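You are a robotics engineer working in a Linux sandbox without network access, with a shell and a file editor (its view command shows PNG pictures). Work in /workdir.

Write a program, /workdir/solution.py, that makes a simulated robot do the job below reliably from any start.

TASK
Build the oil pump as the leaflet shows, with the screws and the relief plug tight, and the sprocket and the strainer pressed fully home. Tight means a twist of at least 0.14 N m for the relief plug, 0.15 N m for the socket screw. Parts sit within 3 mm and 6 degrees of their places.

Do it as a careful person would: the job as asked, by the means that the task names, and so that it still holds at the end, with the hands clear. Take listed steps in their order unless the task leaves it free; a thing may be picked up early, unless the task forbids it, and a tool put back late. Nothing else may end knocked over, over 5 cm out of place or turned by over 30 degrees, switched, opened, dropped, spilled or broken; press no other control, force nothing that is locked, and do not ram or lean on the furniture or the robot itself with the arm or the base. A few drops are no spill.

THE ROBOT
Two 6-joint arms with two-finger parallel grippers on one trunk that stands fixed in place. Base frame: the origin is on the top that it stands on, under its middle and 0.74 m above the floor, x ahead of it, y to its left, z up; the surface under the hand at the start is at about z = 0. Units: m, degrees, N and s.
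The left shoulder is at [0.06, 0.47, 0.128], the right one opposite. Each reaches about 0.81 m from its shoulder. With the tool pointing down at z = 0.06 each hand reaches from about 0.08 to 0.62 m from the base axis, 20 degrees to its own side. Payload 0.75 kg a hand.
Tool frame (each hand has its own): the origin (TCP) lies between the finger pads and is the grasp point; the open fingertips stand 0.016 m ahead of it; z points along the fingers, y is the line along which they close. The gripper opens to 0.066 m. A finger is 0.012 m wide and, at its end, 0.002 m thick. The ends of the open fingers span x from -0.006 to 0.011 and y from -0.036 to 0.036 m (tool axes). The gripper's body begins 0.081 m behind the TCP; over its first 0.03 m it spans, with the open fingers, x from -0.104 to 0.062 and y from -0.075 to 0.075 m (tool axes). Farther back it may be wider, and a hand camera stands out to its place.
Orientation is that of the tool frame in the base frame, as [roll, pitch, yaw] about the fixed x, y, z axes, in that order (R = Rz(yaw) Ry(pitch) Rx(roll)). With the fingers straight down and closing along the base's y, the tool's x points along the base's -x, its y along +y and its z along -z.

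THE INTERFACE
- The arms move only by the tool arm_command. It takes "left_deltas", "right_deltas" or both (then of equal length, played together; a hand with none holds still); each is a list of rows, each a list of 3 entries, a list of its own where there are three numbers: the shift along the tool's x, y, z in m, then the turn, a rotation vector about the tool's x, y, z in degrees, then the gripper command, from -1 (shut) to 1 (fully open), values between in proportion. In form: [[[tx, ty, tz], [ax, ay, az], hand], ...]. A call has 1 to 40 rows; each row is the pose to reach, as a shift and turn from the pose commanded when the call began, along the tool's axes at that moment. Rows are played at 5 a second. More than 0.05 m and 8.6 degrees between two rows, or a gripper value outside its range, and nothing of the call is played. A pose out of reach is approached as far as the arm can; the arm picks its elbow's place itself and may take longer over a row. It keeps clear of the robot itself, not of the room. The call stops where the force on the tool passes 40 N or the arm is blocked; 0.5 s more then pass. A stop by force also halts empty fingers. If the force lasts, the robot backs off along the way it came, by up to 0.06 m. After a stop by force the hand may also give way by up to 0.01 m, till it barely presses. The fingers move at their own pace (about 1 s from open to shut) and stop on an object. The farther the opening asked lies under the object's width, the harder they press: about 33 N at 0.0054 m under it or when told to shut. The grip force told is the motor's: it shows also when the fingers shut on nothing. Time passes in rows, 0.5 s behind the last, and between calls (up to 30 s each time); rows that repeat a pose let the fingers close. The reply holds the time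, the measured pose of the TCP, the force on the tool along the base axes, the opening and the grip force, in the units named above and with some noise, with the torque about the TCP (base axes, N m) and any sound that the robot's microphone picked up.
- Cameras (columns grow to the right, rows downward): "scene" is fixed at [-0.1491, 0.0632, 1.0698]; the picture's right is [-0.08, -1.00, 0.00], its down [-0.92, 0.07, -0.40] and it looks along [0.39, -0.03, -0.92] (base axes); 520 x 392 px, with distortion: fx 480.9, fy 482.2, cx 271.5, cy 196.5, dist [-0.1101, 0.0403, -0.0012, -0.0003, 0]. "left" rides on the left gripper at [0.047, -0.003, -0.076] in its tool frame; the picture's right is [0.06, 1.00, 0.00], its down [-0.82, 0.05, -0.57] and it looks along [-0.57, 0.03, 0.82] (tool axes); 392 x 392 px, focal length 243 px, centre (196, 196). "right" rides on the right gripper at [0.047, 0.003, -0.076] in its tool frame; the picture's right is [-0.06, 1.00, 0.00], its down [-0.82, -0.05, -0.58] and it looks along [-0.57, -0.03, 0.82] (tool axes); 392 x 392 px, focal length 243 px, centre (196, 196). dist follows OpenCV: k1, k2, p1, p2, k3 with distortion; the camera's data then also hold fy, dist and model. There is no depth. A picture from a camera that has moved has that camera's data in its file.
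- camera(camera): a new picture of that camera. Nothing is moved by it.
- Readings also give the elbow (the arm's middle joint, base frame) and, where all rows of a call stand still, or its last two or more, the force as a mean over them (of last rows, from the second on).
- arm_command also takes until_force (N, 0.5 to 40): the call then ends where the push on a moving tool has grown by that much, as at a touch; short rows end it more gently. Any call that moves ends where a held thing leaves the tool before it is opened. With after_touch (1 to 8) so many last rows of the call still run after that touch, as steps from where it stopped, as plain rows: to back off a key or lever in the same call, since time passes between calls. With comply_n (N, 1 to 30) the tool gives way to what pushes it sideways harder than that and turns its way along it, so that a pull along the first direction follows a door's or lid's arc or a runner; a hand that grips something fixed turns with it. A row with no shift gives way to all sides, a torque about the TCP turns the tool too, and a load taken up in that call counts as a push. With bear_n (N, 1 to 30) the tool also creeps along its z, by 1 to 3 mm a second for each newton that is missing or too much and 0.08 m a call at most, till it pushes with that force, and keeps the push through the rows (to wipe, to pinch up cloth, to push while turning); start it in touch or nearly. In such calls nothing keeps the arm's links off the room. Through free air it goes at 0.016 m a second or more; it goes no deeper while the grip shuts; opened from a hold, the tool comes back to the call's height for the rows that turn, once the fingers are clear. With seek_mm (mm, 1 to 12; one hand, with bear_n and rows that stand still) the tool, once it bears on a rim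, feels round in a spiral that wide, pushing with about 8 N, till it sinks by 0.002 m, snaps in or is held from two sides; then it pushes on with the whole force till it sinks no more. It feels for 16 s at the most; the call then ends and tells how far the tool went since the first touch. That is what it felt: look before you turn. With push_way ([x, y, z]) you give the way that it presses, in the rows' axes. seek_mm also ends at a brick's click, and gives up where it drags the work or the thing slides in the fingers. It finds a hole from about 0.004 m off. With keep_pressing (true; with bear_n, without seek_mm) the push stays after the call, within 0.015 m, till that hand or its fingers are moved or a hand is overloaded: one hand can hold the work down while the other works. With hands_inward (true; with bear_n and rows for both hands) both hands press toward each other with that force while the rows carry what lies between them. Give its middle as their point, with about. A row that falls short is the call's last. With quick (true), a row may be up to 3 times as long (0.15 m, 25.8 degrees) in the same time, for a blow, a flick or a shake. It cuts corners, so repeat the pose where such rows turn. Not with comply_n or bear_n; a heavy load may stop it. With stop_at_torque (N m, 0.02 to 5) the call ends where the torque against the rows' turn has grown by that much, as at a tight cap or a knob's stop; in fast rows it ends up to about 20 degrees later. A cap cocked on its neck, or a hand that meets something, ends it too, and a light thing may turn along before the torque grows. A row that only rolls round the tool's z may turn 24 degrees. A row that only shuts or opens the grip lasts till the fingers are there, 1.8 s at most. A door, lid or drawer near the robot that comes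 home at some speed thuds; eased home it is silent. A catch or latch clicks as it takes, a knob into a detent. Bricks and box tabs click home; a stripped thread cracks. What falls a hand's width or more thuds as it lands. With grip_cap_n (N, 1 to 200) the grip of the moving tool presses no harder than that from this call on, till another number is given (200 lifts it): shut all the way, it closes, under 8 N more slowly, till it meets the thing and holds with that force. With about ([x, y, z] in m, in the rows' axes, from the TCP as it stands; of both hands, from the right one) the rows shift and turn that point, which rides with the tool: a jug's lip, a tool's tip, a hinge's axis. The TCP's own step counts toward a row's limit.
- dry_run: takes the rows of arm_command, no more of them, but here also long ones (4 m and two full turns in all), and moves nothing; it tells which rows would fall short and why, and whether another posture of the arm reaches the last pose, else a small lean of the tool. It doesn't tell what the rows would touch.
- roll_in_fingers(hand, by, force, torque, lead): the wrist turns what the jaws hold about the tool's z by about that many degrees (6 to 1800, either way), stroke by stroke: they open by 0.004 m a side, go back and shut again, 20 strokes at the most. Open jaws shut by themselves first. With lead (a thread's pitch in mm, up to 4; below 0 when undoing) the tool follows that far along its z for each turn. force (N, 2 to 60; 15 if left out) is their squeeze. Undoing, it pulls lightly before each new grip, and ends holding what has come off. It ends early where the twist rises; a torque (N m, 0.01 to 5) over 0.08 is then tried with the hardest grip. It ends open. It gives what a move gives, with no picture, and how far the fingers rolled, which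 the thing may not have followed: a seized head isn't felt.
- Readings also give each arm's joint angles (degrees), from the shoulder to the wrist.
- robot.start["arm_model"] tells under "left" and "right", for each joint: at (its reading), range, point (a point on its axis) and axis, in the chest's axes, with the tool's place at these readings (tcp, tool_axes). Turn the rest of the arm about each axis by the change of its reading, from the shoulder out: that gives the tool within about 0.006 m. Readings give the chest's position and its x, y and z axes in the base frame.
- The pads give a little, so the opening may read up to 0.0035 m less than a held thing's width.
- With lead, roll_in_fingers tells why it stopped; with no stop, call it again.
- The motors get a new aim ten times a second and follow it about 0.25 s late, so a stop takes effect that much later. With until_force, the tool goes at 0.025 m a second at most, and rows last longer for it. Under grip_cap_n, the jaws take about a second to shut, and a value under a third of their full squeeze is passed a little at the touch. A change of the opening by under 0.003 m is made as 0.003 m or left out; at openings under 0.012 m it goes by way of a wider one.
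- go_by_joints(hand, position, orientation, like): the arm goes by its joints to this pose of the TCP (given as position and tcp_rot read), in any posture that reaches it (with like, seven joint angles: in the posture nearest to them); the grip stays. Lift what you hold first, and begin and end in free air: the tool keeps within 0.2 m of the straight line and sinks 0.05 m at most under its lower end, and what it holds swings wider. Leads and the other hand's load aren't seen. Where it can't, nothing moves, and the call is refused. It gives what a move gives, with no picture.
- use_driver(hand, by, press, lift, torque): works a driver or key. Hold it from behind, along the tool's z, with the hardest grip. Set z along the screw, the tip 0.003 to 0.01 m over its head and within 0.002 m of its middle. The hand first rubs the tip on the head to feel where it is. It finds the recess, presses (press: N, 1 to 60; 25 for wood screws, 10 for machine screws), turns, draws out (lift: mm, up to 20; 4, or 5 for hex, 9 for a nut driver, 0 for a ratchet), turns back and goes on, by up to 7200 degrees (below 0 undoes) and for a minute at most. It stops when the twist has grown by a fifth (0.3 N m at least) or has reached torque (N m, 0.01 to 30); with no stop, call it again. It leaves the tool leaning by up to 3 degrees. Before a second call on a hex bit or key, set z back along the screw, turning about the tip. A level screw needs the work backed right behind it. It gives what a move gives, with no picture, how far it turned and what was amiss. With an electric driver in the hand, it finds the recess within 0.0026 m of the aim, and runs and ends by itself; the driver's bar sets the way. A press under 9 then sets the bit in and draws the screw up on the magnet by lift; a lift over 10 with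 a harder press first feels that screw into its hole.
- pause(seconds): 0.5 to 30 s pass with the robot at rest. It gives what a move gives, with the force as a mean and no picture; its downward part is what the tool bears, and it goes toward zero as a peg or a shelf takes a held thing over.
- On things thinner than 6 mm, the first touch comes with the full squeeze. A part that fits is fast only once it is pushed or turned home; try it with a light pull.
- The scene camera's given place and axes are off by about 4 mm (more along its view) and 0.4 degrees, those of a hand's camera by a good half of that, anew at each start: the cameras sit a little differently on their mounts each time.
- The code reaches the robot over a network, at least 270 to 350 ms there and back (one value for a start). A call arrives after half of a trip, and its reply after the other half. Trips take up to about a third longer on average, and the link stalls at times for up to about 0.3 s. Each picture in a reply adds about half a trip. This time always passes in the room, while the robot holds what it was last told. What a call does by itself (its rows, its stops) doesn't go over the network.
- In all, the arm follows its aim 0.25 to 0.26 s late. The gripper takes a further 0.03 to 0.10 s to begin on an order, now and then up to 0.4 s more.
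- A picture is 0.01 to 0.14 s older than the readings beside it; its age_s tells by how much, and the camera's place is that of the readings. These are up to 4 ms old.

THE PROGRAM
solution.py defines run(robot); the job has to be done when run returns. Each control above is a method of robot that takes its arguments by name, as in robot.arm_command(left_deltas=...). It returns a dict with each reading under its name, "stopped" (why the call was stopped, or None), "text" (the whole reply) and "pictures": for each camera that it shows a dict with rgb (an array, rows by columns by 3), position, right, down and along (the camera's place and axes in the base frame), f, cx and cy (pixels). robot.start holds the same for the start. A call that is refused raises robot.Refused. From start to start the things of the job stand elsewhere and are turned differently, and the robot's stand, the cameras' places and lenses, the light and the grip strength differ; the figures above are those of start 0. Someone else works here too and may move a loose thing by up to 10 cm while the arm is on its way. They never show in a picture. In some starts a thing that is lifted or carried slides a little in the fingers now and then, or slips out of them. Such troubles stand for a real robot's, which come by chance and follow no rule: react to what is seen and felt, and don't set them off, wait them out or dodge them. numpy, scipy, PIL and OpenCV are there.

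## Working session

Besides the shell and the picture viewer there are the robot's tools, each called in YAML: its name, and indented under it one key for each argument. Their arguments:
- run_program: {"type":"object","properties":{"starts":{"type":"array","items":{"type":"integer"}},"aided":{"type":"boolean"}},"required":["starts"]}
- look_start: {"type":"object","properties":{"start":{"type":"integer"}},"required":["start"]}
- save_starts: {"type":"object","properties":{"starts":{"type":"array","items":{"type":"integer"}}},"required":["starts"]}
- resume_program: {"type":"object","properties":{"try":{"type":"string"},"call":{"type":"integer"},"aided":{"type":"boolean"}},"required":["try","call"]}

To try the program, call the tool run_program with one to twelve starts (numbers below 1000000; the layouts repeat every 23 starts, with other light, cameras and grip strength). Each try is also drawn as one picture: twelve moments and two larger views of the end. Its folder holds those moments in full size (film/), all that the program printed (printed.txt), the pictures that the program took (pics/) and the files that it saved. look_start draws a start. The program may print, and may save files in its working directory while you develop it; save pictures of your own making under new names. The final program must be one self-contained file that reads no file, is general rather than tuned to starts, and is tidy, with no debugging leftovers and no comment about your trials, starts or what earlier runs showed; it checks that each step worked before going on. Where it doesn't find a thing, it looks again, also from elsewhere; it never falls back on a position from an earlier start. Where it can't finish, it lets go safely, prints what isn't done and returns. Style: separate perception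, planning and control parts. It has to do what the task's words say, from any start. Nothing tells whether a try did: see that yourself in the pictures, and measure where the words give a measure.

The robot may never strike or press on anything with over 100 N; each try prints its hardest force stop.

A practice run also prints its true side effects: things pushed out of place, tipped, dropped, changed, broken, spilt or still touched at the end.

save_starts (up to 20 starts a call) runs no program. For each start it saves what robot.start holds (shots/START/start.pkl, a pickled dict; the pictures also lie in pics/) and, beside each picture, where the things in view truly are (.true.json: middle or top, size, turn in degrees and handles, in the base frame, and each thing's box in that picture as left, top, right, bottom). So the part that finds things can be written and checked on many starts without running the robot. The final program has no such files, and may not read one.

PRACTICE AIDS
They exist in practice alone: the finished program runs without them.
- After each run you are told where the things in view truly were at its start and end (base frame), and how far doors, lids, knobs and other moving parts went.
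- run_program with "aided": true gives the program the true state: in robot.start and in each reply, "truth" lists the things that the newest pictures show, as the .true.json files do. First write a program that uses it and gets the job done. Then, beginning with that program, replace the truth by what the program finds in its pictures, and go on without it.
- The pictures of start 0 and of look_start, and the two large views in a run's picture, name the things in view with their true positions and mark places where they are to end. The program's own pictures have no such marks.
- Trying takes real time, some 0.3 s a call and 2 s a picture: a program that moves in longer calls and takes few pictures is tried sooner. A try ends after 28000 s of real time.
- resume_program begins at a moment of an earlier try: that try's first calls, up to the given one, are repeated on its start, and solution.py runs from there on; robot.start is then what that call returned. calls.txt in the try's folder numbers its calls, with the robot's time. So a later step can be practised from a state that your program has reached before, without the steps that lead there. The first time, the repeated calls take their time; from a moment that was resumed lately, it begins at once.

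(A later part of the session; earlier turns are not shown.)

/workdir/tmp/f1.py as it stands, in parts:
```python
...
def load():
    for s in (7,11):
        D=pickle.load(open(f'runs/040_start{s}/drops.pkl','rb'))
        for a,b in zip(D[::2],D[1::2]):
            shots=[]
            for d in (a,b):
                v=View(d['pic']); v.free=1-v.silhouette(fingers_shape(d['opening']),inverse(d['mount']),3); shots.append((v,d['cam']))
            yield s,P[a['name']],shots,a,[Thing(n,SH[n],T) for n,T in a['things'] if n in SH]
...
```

```bash
cd /workdir && cat src/90_job.py; cat dev/build.sh dev/e1.py dev/e2.py dev/rec.py dev/ed.py
```

```text
# ---------------------------------------------------------------------------------------------------------
# The job
# ---------------------------------------------------------------------------------------------------------

class Job:
    TRIES = 6

    def __init__(self, robot):
        self.robot, self.bench = robot, Bench(None)
        self.overview = Overview(robot, self.bench)
        self.hands = [Hand(robot, side, self.bench) for side in ("left", "right")]
        self.bench.trunk = Thing("robot", trunk_shape([hand.arm.chain.points[1] for hand in self.hands]))
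        self.active = None

    def steps(self):
        """The steps in the leaflet's order: (what it does, how, with what)."""
        steps = [("find the things on the bench", self.survey)]
        steps += [(f"find the {hand.side} hand's place", self.get_bearings, hand) for hand in self.hands]
        for _, alike in itertools.groupby(self.bench.parts, lambda part: part.lead):
            alike = list(alike)
            steps += [(f"fit the {part.name}", self.fit, part) for part in alike]
            steps += [(f"tighten the {part.name}", self.tighten, part) for part in alike if part.lead]
        return steps

    def do(self):
        """Does the steps; gives those that are not done."""
        steps = self.steps()
        while steps and self.persist(*steps[0][1:]):
            dev_step(self, steps[0][0], len(self.steps()) - len(steps))  #DEV
            steps.pop(0)
        self.persist(self.clear_hands)
        return [step[0] for step in steps]

    def persist(self, step, *things):
        """Tries a step till it works, each time from the state that the last try has left."""
        for attempt in range(self.TRIES):
            try:
                if attempt and self.active:
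                    self.active.back_off()
                if attempt > 1 and self.active and self.active.held:
                    self.active.put_down()
                step(*things)
                return True
            except (Trouble, self.robot.Refused) as trouble:
                print(f"trouble: {trouble}")
                dev_trouble(self, trouble)  #DEV
        return False

    def rest_pose(self, hand):
        return hand.planner.beside_shoulder(215, -20, 240)

    def use(self, hand):
        """Gives the bench to one hand."""
        if self.active not in (None, hand):
            self.active.travel(self.rest_pose(self.active))
        self.active = hand

    def clear_hands(self):
        if self.active:
            self.active.back_off()
            if self.active.held:
                self.active.put_down()
        self.use(None)

    def survey(self):
        """Finds the things on the bench with the fixed camera, moving the arms out of its view."""
        for hand in self.hands:
            hand.arm.relax()
        for radius, bearing in ((215, -20), (340, 0), (215, -20)):
            for hand in self.hands:
                hand.arm.follow([hand.arm.chain.reach(hand.planner.beside_shoulder(radius, bearing, 240))])
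            self.overview.shoot()
            if bearing < 0 and (share := self.overview.find_fixtures()) > 0.5:
                break
        if share < 0.3:
            raise Trouble("the pump body, a tray or the leaflet doesn't show")
        for part in self.bench.loose():
            part.pose = next((T for share, T in self.overview.places_of(part) if share > 0.45), None)
        dev_survey(self)  #DEV

    def get_bearings(self, hand):
        """Lets a hand find its camera's place on it, its own place over the bench, and its tray."""
        arm, bench, inward = hand.arm, self.bench, -np.sign(hand.arm.chain.points[1][1])
        self.use(hand)
        arm.follow([arm.chain.reach(pose((150, -300 * inward, 200), pointing_down(0, -20)))])
        for opening in (25, 66):
            arm.grip(opening)
            hand.eye.learn_mount()
        body, tray, fixes = apply(bench.body.pose, (0, 0, 40)), bench.trays[hand.side], 0
        for yaw, distance in ((50, 270), (95, 200), (20, 240), (70, 220)):
            if fixes < 2 and hand.go_to_see(body, distance, yaw * inward):
                fixes += hand.look()[1] is not None
        if fixes < 2:
            raise Trouble(f"the {hand.side} hand's camera doesn't show the pump body")
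        for yaw, distance in ((10, 260), (50, 230), (30, 280), (75, 250)):
            if fixes < 4 and hand.go_to_see((body + tray.pose[:3, 3]) / 2, distance, yaw * inward):
                fit = hand.look(tray)[1]
                if fit and fit.share(tray) > 0.4:
                    tray.pose, tray.information = fit.pose_of(tray), np.linalg.inv(fit.covariance_of(tray))
                    fixes += 1
        if fixes < 3:
            raise Trouble(f"the {hand.side} hand's camera doesn't show its tray")
        tray.information = None
        bench.seat_parts()
        dev_survey(self)  #DEV

    def places_to_look(self, part):
        """Where it was, where the fixed camera suspects it, and then all over the bench, the hidden places first."""
        if part.pose is not None:
            yield part.pose[:3, 3]
        self.use(None)
        self.overview.shoot(afresh=True)
        yield from [T[:3, 3] for share, T in self.overview.places_of(part)[:3] if share > 0.28]
        grid = [np.array([x, y, 0.0]) for x in (70, 220, 380) for y in range(-380, 501, 145)]
        yield from sorted(grid, key=lambda point: -self.overview.darkness(point))

    def find(self, part):
        for place in self.places_to_look(part):
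            hand = self.hands[int(place[1] < self.bench.body.pose[1, 3] - 80)]
            outward = place - hand.arm.chain.points[1]
            if np.linalg.norm(outward[:2]) > 110:
                self.use(hand)
                bearing = np.degrees(np.arctan2(outward[1], outward[0]))
                if hand.go_to_see(place, 200, bearing) and hand.scan(part, place, 160):
                    return
        raise Trouble(f"the {part.name} is nowhere to be seen")

    def fetch(self, part):
        """Takes a part with the hand that fits it best."""
        for attempt in range(4):
            if part.pose is None or attempt:
                self.find(part)
            plans = [(*hand.planner.grasp(part, part.width + Hand.SPARE_OPENING), hand) for hand in self.hands]
            cost, hold, turn, hand = min(plans, key=lambda plan: plan[0])
            log(part.name, hand.side, "cost", cost, "hold", None if hold is None else to_angles(hold[:3, :3]), "turn", turn)  #DEV
            if not np.isfinite(cost):
                continue
            self.use(hand)
            try:
                if hand.pick(part, hold):
                    hand.turn = turn
                    return
            except Trouble:
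                part.failed_holds.append((hand.side, hold))
                raise
        raise Trouble(f"the {part.name} can't be taken")

    def fit(self, part):
        """Puts a part in its place and makes sure that it is home."""
        if part.where not in (HELD, PLACED):
            self.fetch(part)
        if part.where == HELD:
            self.active.insert()
        rise = self.active.measure(part)
        if part.snaps and self.active.arm.has_heard("snap") or part.lead:
            return
        if not part.push and (part.sinks if rise is None else abs(rise) < 2.5):
            return
        self.use(self.hands[0])
        left = self.active.press_home(part, rise or 0.0)
        log("OVER", part.name, left)  #DEV
        if left < -3 and not part.sinks:
            part.where, part.pose = LOOSE, flat_pose(*part.pose[:2, 3])
            raise Trouble(f"the {part.name} isn't in its place")
        if left > (0.8 if part.snaps else 1.8) and not self.active.arm.has_heard("snap"):
            if left > 4 and not part.push:
                part.where, part.pose = STUCK, shifted(part.pose, UP * (part.pressed_at[1] + left - part.height - part.home))
            raise Trouble(f"the {part.name} stays {left:.1f} mm over its place")

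    def tighten(self, part):
        self.use(self.hands[0])
        twist = Turner(self.active, part).run()
        log("TWIST", part.name, twist)  #DEV
        if twist < part.tight + 0.045:
            raise Trouble(f"the {part.name} has borne only {twist:.2f} N m")


def run(robot):
    left = Job(robot).do()
    print("Not done: " + "; ".join(left) if left else "The oil pump is built.")
#!/bin/bash
# build.sh -> final program (without #DEV lines); build.sh a b -> src + dev/rec.py + dev/a.py + dev/b.py
cd /workdir
if [ -n "$1" ]; then cat src/*.py dev/rec.py > solution.py; for f in "$@"; do cat dev/$f.py >> solution.py; done
else cat src/*.py | grep -v '#DEV$' > solution.py; fi
python -m py_compile solution.py && wc -l solution.py
def experiment(robot): final_run(robot); log('END')
def experiment(robot):
    job = restore(robot, RESUME); all_steps = job.steps; first = job.done
    steps = all_steps()[first:LAST]
    for k, step in enumerate(steps, first):
        if not job.persist(*step[1:]): print('FAILED', step[0]); break
        dev_step(job, step[0], k)
    else: print('OK')
# ---- development harness ----
import pickle, time, os, sys, traceback
np.set_printoptions(precision=2, suppress=True, linewidth=190)
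class Recorder:
    def __init__(s, robot):
        s.robot, s.start, s.Refused, s.log = robot, robot.start, robot.Refused, []
    def __getattr__(s, name):
        def call(**kw):
            try: r = getattr(s.robot, name)(**kw)
            except s.Refused as e:
                s.log.append((name, kw, ('refused', str(e)))); log('REFUSED', name, e); raise
            s.log.append((name, kw, r)); DEV['clock'] = r.get('clock', DEV['clock']); DEV['n'] += 1; return r
        return call
    def save(s): pickle.dump((s.start, [(n, k, {a: b for a, b in r.items() if a != 'pictures' or k.get('camera') == 'scene'} if isinstance(r, dict) else r) for n, k, r in s.log]), open('rec.pkl', 'wb'))
LOG = []; DEV = dict(clock=0, n=0, rec=None)
def log(*a):
    with open('log.txt', 'a') as f: print(f"{DEV['n']:4d} {DEV['clock']:6.0f}", *[round(float(x), 2) if isinstance(x, (float, np.floating)) else x for x in a], file=f)
def sound(r): return ' '.join(l for l in r['text'].split('\n') if not l.startswith(('left_','right_','clock','chest','left joints allow','right joints allow')))[:400]
def dev_command(arm, options):
    s = sound(arm.reply)
    if s.startswith('stops so far'): s = ''
    if s.strip() or arm.stop: log('    !', arm.side, options, arm.stop, s)
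TRUE = {'cover': 'pump cover', 'sprocket': 'chain sprocket', 'strainer': 'oil strainer'}
def true_name(n): return TRUE.get(n, 'socket screw' if n.startswith('screw') else 'dowel' if n.startswith('dowel') else n)
def truth_of(part, T):
    T = DEV.get('shift', np.eye(4)) @ T
    tr = [t for t in DEV['rec'].log[-1][2].get('truth', []) if t['name'] == true_name(part.name)]
    if not tr: return ''
    h = part.shape.corners()[:, 2].max(); c = apply(T, (0, 0, h / 2))
    t = min(tr, key=lambda t: np.linalg.norm(np.array(t['centre']) * 1000 - c))
    return f"true-believed {np.array(t['centre']) * 1000 - c} yaw {t['yaw']} ({yaw_of(T):.1f}) tilt {t['tilt']} z {t['foot_top_z']}"
def dev_look(hand, fit, before, things, loose):
    a = hand.arm; held = [(hand.held.name, a.tool() @ hand.grasp)] if hand.held else []
    log(f'  look#{len(LOG)}', None if fit is None else (round(fit.share(), 2), fit.count()), difference(a.tool(), before), truth_of(hand.held, held[0][1]) if held else '')
    for p in loose:
        if fit: log('     ', p.name, round(fit.share(p), 2), fit.matched[p.name], difference(fit.pose_of(p), p.pose), 'z', fit.pose_of(p)[2, 3], truth_of(p, fit.pose_of(p)))
    LOG.append(('look', a.side, DEV['rec'].log[-1][2], hand.eye.camera()[0], hand.eye.mount, a.opening, [(t.name, fit.pose_of(t) if fit else t.pose) for t in things], held))
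def dev_grasp(hand, fit, thing):
    log(f'  grasp#{len(LOG)}', round(fit.share(), 2), fit.count(), difference(fit.pose_of(thing), thing.pose))
    LOG.append(('grasp', hand.side, DEV['rec'].log[-1][2], hand.eye.mount, hand.eye.mount, hand.arm.opening, [], [(thing.name, fit.pose_of(thing))]))
def dev_scan(p, found, sought):
    if sought or (found and found[0][0] > 0.45): log('  scan', p.name, [round(s, 2) for s, _ in found], found[0][1][:2, 3] if found else '', truth_of(p, found[0][1]) if found else '')
def dev_step(job, name, k): job.done = k + 1; checkpoint(job, name)
def dev_trouble(job, t): log('TROUBLE', str(t)[:160], [f.name for f in traceback.extract_tb(t.__traceback__)][1:])
def dev_depth(hand, tag, h):
    log('  ' + tag, h, difference(hand.arm.tool() @ hand.grasp, hand.bench.place_of(hand.held, h, hand.turn)), 'F', hand.arm.force, 'open', hand.arm.opening)
def dev_press(arm, give):
    J = arm.chain.jacobian(arm.joints); w = np.r_[np.degrees(arm.force) / 1000, arm.reply[arm.side + '_torque']]
    if 0: log('      tau', -J.T @ w, 'lag', arm.aim - arm.aim_for(arm.joints), 'give', give)
def dev_survey(job):
    tr = {t['name']: t for t in job.robot.start.get('truth', [])}; b = job.bench
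    log('SURVEY', *[f"{difference(t.pose, b.body.pose)[[0, 1, 5]]}" for t in b.trays.values()], 'body', b.body.pose[:2, 3], round(yaw_of(b.body.pose), 2), [p.name for p in b.loose() if p.pose is None])
    if 'hex key' in tr: DEV['shift'] = flat_pose(*(np.array(tr['hex key']['centre'][:2]) * 1000 + [-52, 273])) @ inverse(b.body.pose)
def _module(): sys.modules.setdefault(__name__, type(sys)(__name__)).__dict__.update({k: v for k, v in globals().items() if isinstance(v, type)})
def _robots(job, r):
    job.robot = r
    if hasattr(job, 'overview'): job.overview.robot = r
    for h in job.hands: h.arm.robot = h.eye.robot = r
def checkpoint(job, name):
    r = job.robot; _robots(job, None); _module()
    job.shift = DEV.get('shift', np.eye(4)); pickle.dump((job, DEV['n'], DEV['clock']), open(f"cp_{job.done:02d}.pkl", 'wb')); log('CHECKPOINT', job.done, name, 'call', DEV['n']); _robots(job, r)
def restore(robot, path):
    _module(); job, DEV['n'], DEV['clock'] = pickle.load(open(path, 'rb')); _robots(job, robot)
    fresh = {p.name: p for p in list_parts()}
    for p in job.bench.parts: p.__dict__.update({k: v for k, v in fresh[p.name].__dict__.items() if k not in ('pose', 'information', 'where', 'failed_holds') and (k not in p.__dict__ or k in Part.__dataclass_fields__)})
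    job.bench.body.shape = body_shape(); DEV['shift'] = getattr(job, 'shift', np.eye(4))
    for h in job.hands: h.arm.note(robot.pause(seconds=0.5)); h.arm.relax()
    return job
final_run = run
def run(robot):
    rec = DEV['rec'] = Recorder(robot)
    try: experiment(rec)
    except Exception: print(traceback.format_exc()[-90:]); log(traceback.format_exc()[-1500:])
    finally:
        rec.save(); pickle.dump(LOG, open('log.pkl', 'wb'))
def sub(f,a,b,cnt=1):
    f=find(f); s=open(f).read(); assert a in s,(f,a); open(f,'w').write(s.replace(a,b,cnt))
def block(f,a,b,new):
    f=find(f); s=open(f).read(); i=s.index(a); j=s.index(b,i+1) if b else len(s); open(f,'w').write(s[:i]+new+s[j:])
def find(f):
    import glob
    return f if '/' in f else glob.glob(f'/workdir/src/*{f}*.py')[0]
```

```bash
cd /workdir && cat tmp/f1.py; echo ------; cat tmp/f2.py; echo ------; cat tmp/f3.py; echo -----; cat dev/e3.py; echo; cat dev/lib.py; cat tmp/s.py; ls runs | tail -20
```

```text
exec(open('dev/lib.py').read())
RESTS={'idler pin':(0,90),'drive gear':(0,90),'idler gear':(0,90),'dowel':(0,90),'relief piston':(0,90,180),'relief spring':(0,90),'relief plug':(0,47,90,180),'cover':(0,180),'screw':(0,81,180),'shaft seal':(0,90),'sprocket':(0,180),'strainer':(0,76,180)}
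P={p.name:p for p in list_parts()}; SH={n:p.shape for n,p in P.items()}; SH.update({'body':body_shape(),'left tray':tray_shape(55),'right tray':tray_shape(56),'hex key':key_shape(),'leaflet':leaflet_shape()})
def rests_of(part,grain):
    key=part.name.rstrip(' 1234'); c=part.shape.corners(); out=[]
    for tilt in RESTS[key]:
        span=part.symmetry if tilt%180==0 else 360; rad=np.linalg.norm(apply(resting(part.shape,tilt,0),c)[:,:2],axis=1).max()
        out+=[resting(part.shape,tilt,t) for t in np.linspace(0,span,int(span*np.radians(rad)/(2*grain))+1,endpoint=False)]
    return out
def load():
    for s in (7,11):
        D=pickle.load(open(f'runs/040_start{s}/drops.pkl','rb'))
        for a,b in zip(D[::2],D[1::2]):
            shots=[]
            for d in (a,b):
                v=View(d['pic']); v.free=1-v.silhouette(fingers_shape(d['opening']),inverse(d['mount']),3); shots.append((v,d['cam']))
            yield s,P[a['name']],shots,a,[Thing(n,SH[n],T) for n,T in a['things'] if n in SH]
if __name__=='__main__':
  ims=[];lab=[]
  for s,part,shots,d,things in load():
    t0=time.time(); c=d['centre']; o=Outline(part.shape); room=Room(things[:3]); grain=2.2
    pl=room.onto_tops(grid_over(c[:2]+(23,-31)+np.outer((-1,1),(130,130)),grain)); pl=pl[in_sight(*shots[0],pl,things[3:5])]
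    rs=rests_of(part,grain); res=[fit_in_views(shots[:1],o,T,things,0.5) for T in likely_poses(shots[:1],o,pl,rs,grain,8)]; res.sort(key=lambda r:-r[0]); t1=time.time()
    mid=lambda T:apply(T,(0,0,part.height/2)); good=[r for r in res if np.linalg.norm(mid(r[1])-c)<12]
    pl=room.onto_tops(grid_over(c[:2]+(3,-4)+np.outer((-1,1),(20,20)),1.5)); r2=[fit_in_views(shots,o,T,things) for T in likely_poses(shots,o,pl,rests_of(part,1.5),1.5,8)]; r2.sort(key=lambda r:-r[0]); T=r2[0][1]
    print(s,part.name[-9:],f"{t1-t0:.0f}s {time.time()-t1:.0f}s wide {good[0][0] if good else 0:.2f} false {max([r[0] for r in res if np.linalg.norm(mid(r[1])-c)>=12]+[0]):.2f} | {r2[0][0]:.2f}",(mid(T)-c).round(1),f"tilt {tilt_of(T):.0f}/{d['truth']['tilt']} next {max([r[0] for r in r2 if r[1][:3,2]@T[:3,2]<0.9]+[0]):.2f}",flush=True)
    v,cam=shots[1]; im=overlay(v,cam,[Thing('x',o,T)],things,scale=2,mask=False); x,y=np.int32(v.project(apply(inverse(cam),mid(T)))*2); ims.append(np.pad(im,((110,110),(110,110),(0,0)))[y:y+220,x:x+220]); lab.append(part.name)
  mont(ims,'tmp/a.png',6,1,lab)
------
__name__='x'; exec(open('tmp/f1.py').read())
import copy
def solid_mask(view,in_camera,solids,margin):
    s=Shape(); s.solids=solids; return view.silhouette(s,in_camera,margin)>0
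def strange(view,camera,things):
    back=inverse(camera); body,lt,rt=things[:3]
    plate=solid_mask(view,back@body.pose,body.shape.solids[:1],0); tray=solid_mask(view,back@lt.pose,lt.shape.solids[:2],0)|solid_mask(view,back@rt.pose,rt.shape.solids[:2],0)
    known=view.free==0
    for t,k in zip(things,[1,2,2]+[0]*50): known|=solid_mask(view,back@t.pose,t.shape.solids[k:],1)
    L=np.log(view.smooth+12); f=np.dstack([L[...,0]-L[...,1],L[...,2]-L[...,1]]); lum=L[...,1]
    d=np.full(lum.shape,9.0,np.float32)
    for m in (plate,tray,~plate&~tray):
        own=np.float32(m&~known)
        if own.sum()<50: continue
        feat=np.dstack([f,lum]); med=np.median(feat[own>0],axis=0); 
        w=own*(np.linalg.norm((feat-med)*(1,1,0.25),axis=2)<0.2)
        mu=(cv2.GaussianBlur(feat*w[...,None],(0,0),20)+0.02*med)/(cv2.GaussianBlur(w,(0,0),20)+0.02)[...,None]
        dl=lum-mu[...,2]; spread=0.1+0.35*np.linalg.norm(med[:2])
        dd=np.linalg.norm(f-mu[...,:2],axis=2)/spread+np.maximum(dl-0.1,0)/0.4+np.maximum(-dl-0.6,0)/0.6
        d=np.where(cv2.dilate(np.uint8(m),np.ones((7,7)))>0,np.minimum(d,dd),d)
    F=cv2.morphologyEx(np.float32(np.clip((d-0.35)/0.8,0,1)*~known),cv2.MORPH_OPEN,np.ones((3,3)))
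    out=copy.copy(view); out.rgb=np.dstack([F*100]*3); out.smooth=cv2.GaussianBlur(out.rgb,(0,0),0.8); out.free=np.uint8(~known); return out
if len(sys.argv)>1:
  ims=[];lab=[]
  for s,part,shots,d,things in load():
    v,cam=shots[0]; o=strange(v,cam,things); x,y=np.int32(v.project(apply(inverse(cam),d['centre']))); im=np.uint8(o.rgb*2.5); im[o.free==0]=(0,0,120)
    ims.append(np.pad(im,((100,100),(100,100),(0,0)))[y:y+200,x:x+200]); lab.append(part.name)
  mont(ims,'tmp/a.png',6,1,lab)
------
import sys; A=sys.argv[1:]; sys.argv=sys.argv[:1]
exec(open('tmp/f2.py').read())
class Blob(Outline):
    def __init__(s,shape): s.solids=shape.solids; s.samples=np.zeros((0,12)); s.walls=[]
    def edges_from(s,eye):
        e=Outline.edges_from(s,eye); e[:,9:11]=BRIGHT,1; return e
def region(shots,shape,T):
    tot=[]
    for v,cam in shots:
        m=v.silhouette(shape,inverse(cam)@T); o=cv2.dilate(m,np.ones((9,9)))-cv2.dilate(m,np.ones((3,3))); F=v.rgb[...,0]/100
        a=(m*v.free)>0; b=(o*v.free)>0
        tot.append((F[a].sum()/max(a.sum(),0.6*m.sum(),1))-(F[b].mean() if b.any() else 1))
    return np.mean(tot)
ims=[];lab=[]
for s,part,shots,d,things in load():
    raw=shots; shots=[(strange(v,cam,things),cam) for v,cam in shots]
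    t0=time.time(); c=d['centre']; o=Blob(part.shape); room=Room(things[:3]); grain=2.2
    pl=room.onto_tops(grid_over(c[:2]+(23,-31)+np.outer((-1,1),(130,130)),grain)); pl=pl[in_sight(*shots[0],pl,things[3:5])]
    rs=rests_of(part,grain); res=[(region(shots[:1],o,T),T) for T in likely_poses(shots[:1],o,pl,rs,grain,12)]; res.sort(key=lambda r:-r[0]); t1=time.time()
    mid=lambda T:apply(T,(0,0,part.height/2)); good=[r for r in res if np.linalg.norm(mid(r[1])-c)<12]
    pl=room.onto_tops(grid_over(c[:2]+(3,-4)+np.outer((-1,1),(20,20)),1.5)); r2=[fit_in_views(shots,o,T,things,0.4) for T in likely_poses(shots,o,pl,rests_of(part,1.5),1.5,8)]
    r2=[(region(shots,o,T),T,sh) for sh,T in r2]; r2.sort(key=lambda r:-r[0]); T=r2[0][1]
    print(s,part.name[-9:],f"{t1-t0:.0f}s wide {good[0][0] if good else 0:.2f} false {max([r[0] for r in res if np.linalg.norm(mid(r[1])-c)>=12]+[0]):.2f} | {r2[0][0]:.2f} {r2[0][2]:.2f}",(mid(T)-c).round(1),f"tilt {tilt_of(T):.0f}/{d['truth']['tilt']} next {max([r[0] for r in r2 if r[1][:3,2]@T[:3,2]<0.9]+[0]):.2f}",flush=True)
    v,cam=raw[1]; im=overlay(v,cam,[Thing('x',Outline(part.shape),T)],things,scale=2,mask=False); x,y=np.int32(v.project(apply(inverse(cam),mid(T)))*2); ims.append(np.pad(im,((110,110),(110,110),(0,0)))[y:y+220,x:x+220]); lab.append(part.name)
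mont(ims,'tmp/a.png',6,1,lab)
-----
def experiment(robot):
    job = Job(robot); job.survey(); b = job.bench; rng = np.random.default_rng(int(abs(robot.start['pictures']['scene']['position'][1]) * 1e4)); data = []
    for hand in job.hands: job.get_bearings(hand)
    for name in ('idler pin', 'drive gear', 'dowel 1', 'strainer', 'idler gear', 'cover', 'relief piston', 'relief spring', 'relief plug', 'screw 1', 'screw 2', 'shaft seal', 'sprocket'):
        part = b.part(name)
        try:
            if name == 'idler gear': b.part('drive gear').pose = b.place_of(b.part('drive gear'), 14)
            job.fetch(part); hand = job.active; a = hand.arm.tool(); goal = hand.tool_for(part.mouths[0] + 25)
            f = rng.uniform(0.15, 0.7); at = a[:3, 3] * (1 - f) + goal[:3, 3] * f; at[2] = max(goal[2, 3], 125)
            hand.travel(pose(at, a[:3, :3])); p0 = apply(hand.arm.tool() @ hand.grasp, (0, 0, 0)); others = [np.array(t['centre']) * 1000 for t in robot.log[-1][2]['truth'] if t['name'] == true_name(name)]
            hand.let_go('gone'); part.pose = None; hand.arm.grip(66); robot.pause(seconds=3); r = robot.camera(camera='scene')
            ts = [t for t in r['truth'] if t['name'] == true_name(name)]; ts = [t for t in ts if len(ts) == 1 or not others or min(np.linalg.norm(np.array(t['centre']) * 1000 - o) for o in others) > 4]
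            if not ts: ts = [t for t in robot.camera(camera=hand.side)['truth'] if t['name'] == true_name(name)]
            if not ts: log('DROP', name, 'not seen'); continue
            c = apply(inverse(DEV['shift']), np.array(ts[0]['centre']) * 1000)
            log('DROP', name, p0, 'rolled', np.linalg.norm((c - p0)[:2]), 'at', c, 'tilt', ts[0]['tilt'], hand.arm.sounds[-1])
            hand = job.hands[int(c[1] < b.body.pose[1, 3] - 80)]; job.use(hand); o = c - hand.arm.chain.points[1]
            for d in (200, 140):
                if hand.go_to_see(c, d, np.degrees(np.arctan2(o[1], o[0]))):
                    view, fit = hand.look(); r = robot.log[-1][2]
                    data.append(dict(name=name, pic=r['pictures'][hand.side], cam=hand.eye.camera()[0], mount=hand.eye.mount, opening=hand.arm.opening, centre=c, truth=ts[0], all=r['truth'], shift=DEV['shift'], things=[(t.name, t.pose) for t in b.obstacles()], d=d))
        except Trouble as t: log('TROUBLE', name, t); job.active.back_off()
    pickle.dump(data, open('drops.pkl', 'wb'))

import sys, pickle, glob, time, json, os; sys.path.insert(0,'/workdir/dev')
from mont import *
log=lambda *a:0
for f in sorted(glob.glob('/workdir/src/*.py')): exec(compile(open(f).read(),f,'exec'))
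np.set_printoptions(precision=2,suppress=True,linewidth=190)
from scipy.spatial.transform import Rotation as Rot
def told_tool(r,side): return pose(np.array(r[side+'_position'])*1000,Rot.from_euler('xyz',r[side+'_tcp_rot'],degrees=True).as_matrix())
def overlay(view,camera,things,blockers=(),scale=2,mask=True):
    im=cv2.resize(view.rgb.clip(0,255).astype(np.uint8),None,fx=scale,fy=scale,interpolation=cv2.INTER_CUBIC)
    if mask:
        cs,_=cv2.findContours(cv2.resize(view.free,None,fx=scale,fy=scale,interpolation=0),cv2.RETR_LIST,cv2.CHAIN_APPROX_SIMPLE); cv2.drawContours(im,cs,-1,(0,200,255),1)
    for t,e in zip(things,visible_edges(view,camera,things,blockers)):
        if not len(e): continue
        px,nr=view.place_edges(e,inverse(camera)@t.pose); off,c=view.find_edges(e,px,nr,2)
        for p,g in zip(px,(c>7)&(np.abs(off)<0.8)):
            cv2.circle(im,tuple(int(v) for v in ((p+0.5)*scale-0.5)*16),14,(0,255,0) if g else (255,0,255),-1,cv2.LINE_AA,4)
    return im
exec(open('/workdir/dev/lib.py').read())
class R:
    def __init__(s,st,pics): s.start=st; s.p=list(pics)
    def camera(s,camera): return s.p.pop(0)
for run in sys.argv[1:]:
    st,L=pickle.load(open(glob.glob(f'/workdir/runs/{run}/rec.pkl')[0],'rb'))
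    r=R(st,[r for n,k,r in L if k.get('camera')=='scene'])
    job=Job(r); ov=job.overview; ov.shoot(); sh=ov.find_fixtures()
    tr={t['name']:np.array(t['centre'])*1000 for x in [st]+[r for n,k,r in L if isinstance(r,dict)] for t in x.get('truth',[])[::-1]} if 0 else {}
    for x in [st]+[r for n,k,r in L[:120] if isinstance(r,dict)]:
        for t in x.get('truth',[]): tr.setdefault(t['name'],np.array(t['centre'])*1000)
    print(run,round(sh,2),View(ov.picture).told_pose[:3,3])
    for p in job.bench.loose():
        t=tr.get({'cover':'pump cover','sprocket':'chain sprocket'}.get(p.name,p.name),np.zeros(3))
        print('  ',p.name,t[:2],[(round(s,2),int(np.linalg.norm(T[:2,3]-t[:2]))) for s,T in ov.places_of(p)[:4]])
037_start1
037_start2
037_start4
037_start5
037_start6
038_start5
039_start1
039_start5
040_start11
040_start7
041_start12
041_start13
041_start14
041_start15
041_start2
041_start3
041_start4
041_start6
041_start8
041_start9
```

```bash
cd /workdir && cat dev/lg.sh; grep -h "TROUBLE\|seal left\|seal right" runs/041_start15/log.txt | cut -c1-190 | head -14; echo; grep -h "scan shaft seal" runs/041_start*/log.txt | cut -c1-120 | awk '$6+0>0 || 1' | head -14; echo; grep -h "idler gear" runs/041_start6/log.txt | cut -c1-150 | head -5; grep -h CHECKPOINT runs/041_start6/log.txt | tail -1
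```

```text
#!/bin/bash
# lg.sh RUN [regex] : compact log
f=$(ls -d /workdir/runs/$1*/log.txt | head -1)
grep -vE 'route [0-9]+ [1-9]' $f | grep -E "${2:-.}" | sed -E 's/  +/ /g; s/\[ /[/g; s/true-believed/t-b/' | cut -c1-${3:-150}
 157    340 TROUBLE the idler gear is nowhere to be seen ['fit', 'fetch', 'find']
 854   1777 shaft seal right cost 5.04 hold [ 180.  -14. -105.] turn 105.0
 866   1802 TROUBLE the right arm can't reach ['fit', 'insert', 'travel', 'route']
 868   1807 TROUBLE the right arm can't reach ['fit', 'insert', 'travel', 'route']
 877   1828 shaft seal right cost 5.08 hold [180. -14. -90.] turn 90.0
 886   1843 TROUBLE the right arm can't reach ['fit', 'insert', 'travel', 'route']
 895   1863 shaft seal right cost 5.08 hold [180. -14. -90.] turn 90.0
 906   1882 TROUBLE the right arm can't reach ['fit', 'insert', 'travel', 'route']
 915   1901 shaft seal right cost 5.08 hold [180. -14. -90.] turn 90.0
 926   1920 TROUBLE the right arm can't reach ['fit', 'insert', 'travel', 'route']
 935   1939 shaft seal left cost 0.09 hold [180.  -0. 180.] turn 285.0
 936   1945 TROUBLE the left arm can't reach ['fit', 'fetch', 'pick', 'travel', 'route']

 787   1568   scan shaft seal [1.0, 0.9, 0.13] [ 104.94 -251.1 ] true-believed [0.57 5.5  0.41] yaw -117.0 (-0.7) tilt 0
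 752   1551   scan shaft seal [1.0, 0.9, 0.17] [ 216.96 -259.7 ] true-believed [-0.06  2.07  0.35] yaw -125.0 (0.1) tilt
 121    241   scan shaft seal [0.58, 0.42, 0.16] [285.14 334.69] true-believed [-174.13 -651.25    0.31] yaw -76.0 (0.2)
 124    250   scan shaft seal [0.58, 0.37, 0.07] [ 106.91 -315.61] true-believed [ 1.65 -0.28  0.54] yaw -76.0 (0.2) til
 140    294   scan shaft seal [0.87, 0.67, 0.07] [ 108.83 -318.08] true-believed [-0.29  2.19  0.53] yaw -76.0 (0.2) til
 857   1785   scan shaft seal [1.0, 1.0, 0.33] [ 108.78 -317.58] true-believed [-0.24  1.68  0.55] yaw -76.0 (0.2) tilt 
 879   1830   scan shaft seal [1.0, 0.63, 0.63] [  73.74 -100.63] true-believed [-0.38  0.87  0.47] yaw -165.0 (0.2) til
 897   1865   scan shaft seal [1.0, 0.8, 0.07] [ 72.82 -99.36] true-believed [-0.45  0.61  0.47] yaw -165.0 (0.2) tilt 0
 917   1904   scan shaft seal [0.9, 0.17, 0.1] [ 74.33 -99.31] true-believed [-0.96  0.55  0.47] yaw -165.0 (0.2) tilt 0
 837   1756   scan shaft seal [1.0, 1.0, 0.33] [  74.41 -163.24] true-believed [-0.38  0.63  0.28] yaw -54.0 (-0.4) tilt
 821   1690   scan shaft seal [1.0, 1.0, 0.25] [  84.15 -264.85] true-believed [1.43 0.53 0.8 ] yaw -81.0 (-0.4) tilt 0 
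 825   1700   scan shaft seal [1.0, 1.0, 1.0] [  84.96 -265.76] true-believed [0.62 1.44 0.78] yaw -81.0 (-0.4) tilt 0 z
 827   1705   scan shaft seal [1.0, 0.38, 0.08] [  83.78 -265.59] true-believed [1.8  1.27 0.8 ] yaw -81.0 (-0.4) tilt 0
 135    289   scan shaft seal [0.58, 0.58, 0.42] [165.22 372.04] true-believed [-101.35 -618.26    0.27] yaw -107.0 (0.2

  99    191 idler gear left cost inf hold [180. -33. 170.] turn 139.19
 103    200   scan idler gear [0.17, 0.17, 0.11] [282.43 489.79] true-believed [-105.11  -22.47   -0.21] yaw -116.0 (0.1) tilt 0 z [0.0, 0.024]
 105    205   scan idler gear [0.2, 0.18, 0.17] [393.48 206.79] true-believed [-217.26  260.1     0.01] yaw -116.0 (-8.6) tilt 0 z [0.0, 0.024]
 107    209   scan idler gear [0.15, 0.14, 0.14] [188.28 208.45] true-believed [-12.05 259.23  -0.13] yaw -116.0 (10.0) tilt 0 z [0.0, 0.024]
 109    213   scan idler gear [0.17, 0.13, 0.1] [ 7.17 64.05] true-believed [168.5  404.34  -0.15] yaw -116.0 (8.2) tilt 0 z [0.0, 0.024]
  99    191 CHECKPOINT 5 fit the drive gear call 99
```

```bash
cd /workdir && time python tmp/s.py 041_start3 041_start14 041_start6; cat dev/see.py; python - <<'E'
import pickle
g=pickle.load(open('/workdir/tmp/grasps.pkl','rb')); print(len(g), type(g[0]), g[0].keys() if isinstance(g[0],dict) else [type(x) for x in g[0]])
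E
ls -t tmp/*.py | head -12
```

```text
041_start3 0.77 [-208.8   -2.9 1100.4]
   idler gear [219. 475.] [(0.9, 3), (0.37, 104), (0.34, 85), (0.32, 139)]
   cover [338. 475.] [(0.97, 2), (0.77, 2), (0.44, 19), (0.39, 28)]
   shaft seal [  82. -259.] [(1.0, 8), (0.67, 232), (0.67, 246), (0.4, 234)]
   sprocket [ 243. -317.] [(0.9, 7), (0.45, 788), (0.43, 769), (0.35, 831)]
041_start14 0.8 [ -97.8   58.4 1086.3]
   idler gear [204. 437.] [(0.97, 15), (0.32, 132), (0.3, 92), (0.25, 106)]
   cover [335. 472.] [(0.8, 14), (0.66, 14), (0.66, 14), (0.45, 31)]
   shaft seal [ 224. -269.] [(1.0, 13), (0.67, 128), (0.67, 163), (0.67, 163)]
   sprocket [ 320. -284.] [(0.9, 15), (0.48, 745), (0.42, 801), (0.4, 766)]
041_start6 0.53 [-145.2  783.8  771.6]
   idler gear [189. 471.] [(0.98, 11), (0.36, 523), (0.32, 524), (0.26, 516)]
   cover [294. 493.] [(0.99, 12), (0.75, 12), (0.38, 24), (0.33, 196)]
   shaft seal [  76. -243.] [(0.95, 16), (0.74, 288), (0.68, 290), (0.63, 285)]
   sprocket [ 304. -313.] [(0.64, 17), (0.64, 18), (0.63, 15), (0.4, 784)]
exec(open('dev/lib.py').read())
SH={p.name:p.shape for p in list_parts()}; SH.update({'body':body_shape(),'left tray':tray_shape(55),'right tray':tray_shape(56)})
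L=pickle.load(open(glob.glob(f'runs/{sys.argv[1]}*/log.pkl')[0],'rb'))
ims=[];lab=[]
for a in sys.argv[2:]:
    i=int(a.rstrip('rf')); tag,side,r,cam,M,op,th,held=L[i]; v=View(r['pictures'][side]); v.free=1-v.silhouette(fingers_shape(op),inverse(M),1)
    sc=1 if 'f' in a else 2
    im=overlay(v,cam,[Thing(n,SH[n],T) for n,T in th+held],scale=sc) if 'r' not in a else cv2.resize(v.rgb.clip(0,255).astype(np.uint8),None,fx=sc,fy=sc,interpolation=cv2.INTER_CUBIC)
    ims.append(im if 'f' in a else im[60:500,180:620]); lab.append(f'{i} {tag}')
mont(ims,'tmp/a.png',3,1,lab)
221 <class 'dict'> dict_keys(['s', 'name', 'pic', 'M', 'op', 'tool', 'grasp', 'tb', 'first', 'post'])
tmp/pz.py
tmp/f3.py
tmp/f2.py
tmp/f1.py
tmp/g0.py
tmp/sp2.py
tmp/sp.py
tmp/d1.py
tmp/s.py
tmp/p.py
tmp/s2.py
tmp/q.py
real	0m28.027s
user	0m34.206s
sys	0m0.611s
```

```bash
cd /workdir && grep -h DROP runs/040_start*/log.txt | sed -E 's/  +/ /g; s/\[ /[/g' | cut -c10-120; cat tmp/g0.py | head -30
```

```text
OP idler pin [217.68 113.14 79.53] rolled 19.95 at [237.57 111.62 14.03] tilt 90 
ROP drive gear [225.81 202.84 62.12] rolled 46.34 at [235.96 157.63 18.06] tilt 90 
ROP dowel 1 [161.15 167.08 90.3 ] rolled 32.21 at [162.33 199.28 4.03] tilt 90 
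DROP strainer [181.82 208.7 75.6 ] rolled 72.3 at [126.99 161.57 16.98] tilt 76 
DROP idler gear [120.31 171.51 90.91] rolled 137.87 at [11.81 256.57 17.96] tilt 90 
DROP cover [333.32 315.16 129.12] rolled 1.91 at [332.34 316.8 21.21] tilt 7 thud
DROP relief piston [213.72 -115.01 92.81] rolled 79.22 at [292.55 -122.86 6.94] tilt 90 
DROP relief spring [215.07 -139.25 93.85] rolled 1.09 at [215.4 -138.21 25.88] tilt 0 thud
DROP relief plug [186.77 -128.64 98.29] rolled 14.71 at [187.62 -113.96 9.87] tilt 180 
DROP screw 1 [189.68 -33.37 88.36] rolled 0.55 at [189.27 -33.01 77.92] tilt 0 
DROP screw 2 [176.31 -58.53 87.17] rolled 1.68 at [176.1 -56.86 21.9 ] tilt 0 
DROP shaft seal [117.64 -152.02 130.75] rolled 80.11 at [39.44 -134.67 4.76] tilt 0 thud
DROP sprocket [211.23 -63.33 130.31] rolled 20.97 at [217.89 -83.22 8.91] tilt 180 
OP idler pin [272.66 255.14 79.85] rolled 29.6 at [244.81 245.1 5.87] tilt 90 thud
ROP drive gear [260.82 241.52 64.34] rolled 7.9 at [263.93 234.26 45.86] tilt 0 
ROP dowel 1 [194.42 254.32 92.19] rolled 24.82 at [169.76 251.55 3.93] tilt 90 thud
ROP strainer [211.08 283.69 76.84] rolled 16.79 at [215.43 299.9 31.86] tilt 75 
DROP idler gear [103.09 271.96 92.55] rolled 78.8 at [92.05 349.98 11.94] tilt 180 
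DROP cover [255.58 260.14 130.6 ] rolled 71.93 at [315.02 219.62 24.82] tilt 10 
DROP relief piston [258.48 -83.91 90.26] rolled 48.24 at [210.24 -84.16 22.09] tilt 90 
DROP relief spring [254.64 -81.65 92.4 ] rolled 74.77 at [287.73 -14.59 13.98] tilt 89 
DROP relief plug [219.07 -125. 99.31] rolled 117.02 at [160.79 -23.52 11.09] tilt 47 
DROP screw 1 [228.62 1.1 86.76] rolled 51.95 at [188.85 -32.32 5.08] tilt 81 
DROP screw 2 [216.61 -4.35 87.03] rolled 11.4 at [214.57 6.87 13.03] tilt 81 
exec(open('dev/lib.py').read())
import re
G=[]
for s in (2,3,4,6,8,9,12,14,15):
    L=pickle.load(open(f'runs/041_start{s}/log.pkl','rb')); lines=open(f'runs/041_start{s}/log.txt').read().split('\n'); first=False
    for l in lines:
        if 'gripped' in l: first=True
        m=re.search(r'look#(\d+).*true-believed \[(.*?)\]',l)
        if m and int(m.group(1))+1<len(L) and L[int(m.group(1))+1][0]=='grasp':
            tag,side,r,cam,M,op,th,held=L[int(m.group(1))]; tool=cam@inverse(M)
            G.append(dict(s=s,name=held[0][0],pic=r['pictures'][side],M=M,op=op,tool=tool,grasp=inverse(tool)@held[0][1],tb=np.array([float(x) for x in m.group(2).split()]),first=first,post=L[int(m.group(1))+1][7][0][1])); first=False
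pickle.dump(G,open('tmp/grasps.pkl','wb')); print(len(G))
SH={p.name:p.shape for p in list_parts()}; ims=[];lab=[]
for name in ('screw 1','dowel 1','idler pin','relief piston','relief spring'):
  for s in (3,12):
    g=[g for g in G if g['name']==name and g['s']==s][0]
    v=View(g['pic']); v.free=1-v.silhouette(fingers_shape(g['op']),inverse(g['M']),3)
    im=overlay(v,g['M'],[Thing(name,SH[name],g['post'])],scale=3); c=np.int32(v.project(apply(inverse(g['M']),(0,0,16)))*3)
    ims.append(im[c[1]-150:c[1]+150,c[0]-120:c[0]+120]); lab.append(f'{s} {name}')
mont(ims,'tmp/a.png',5,1,lab)
```

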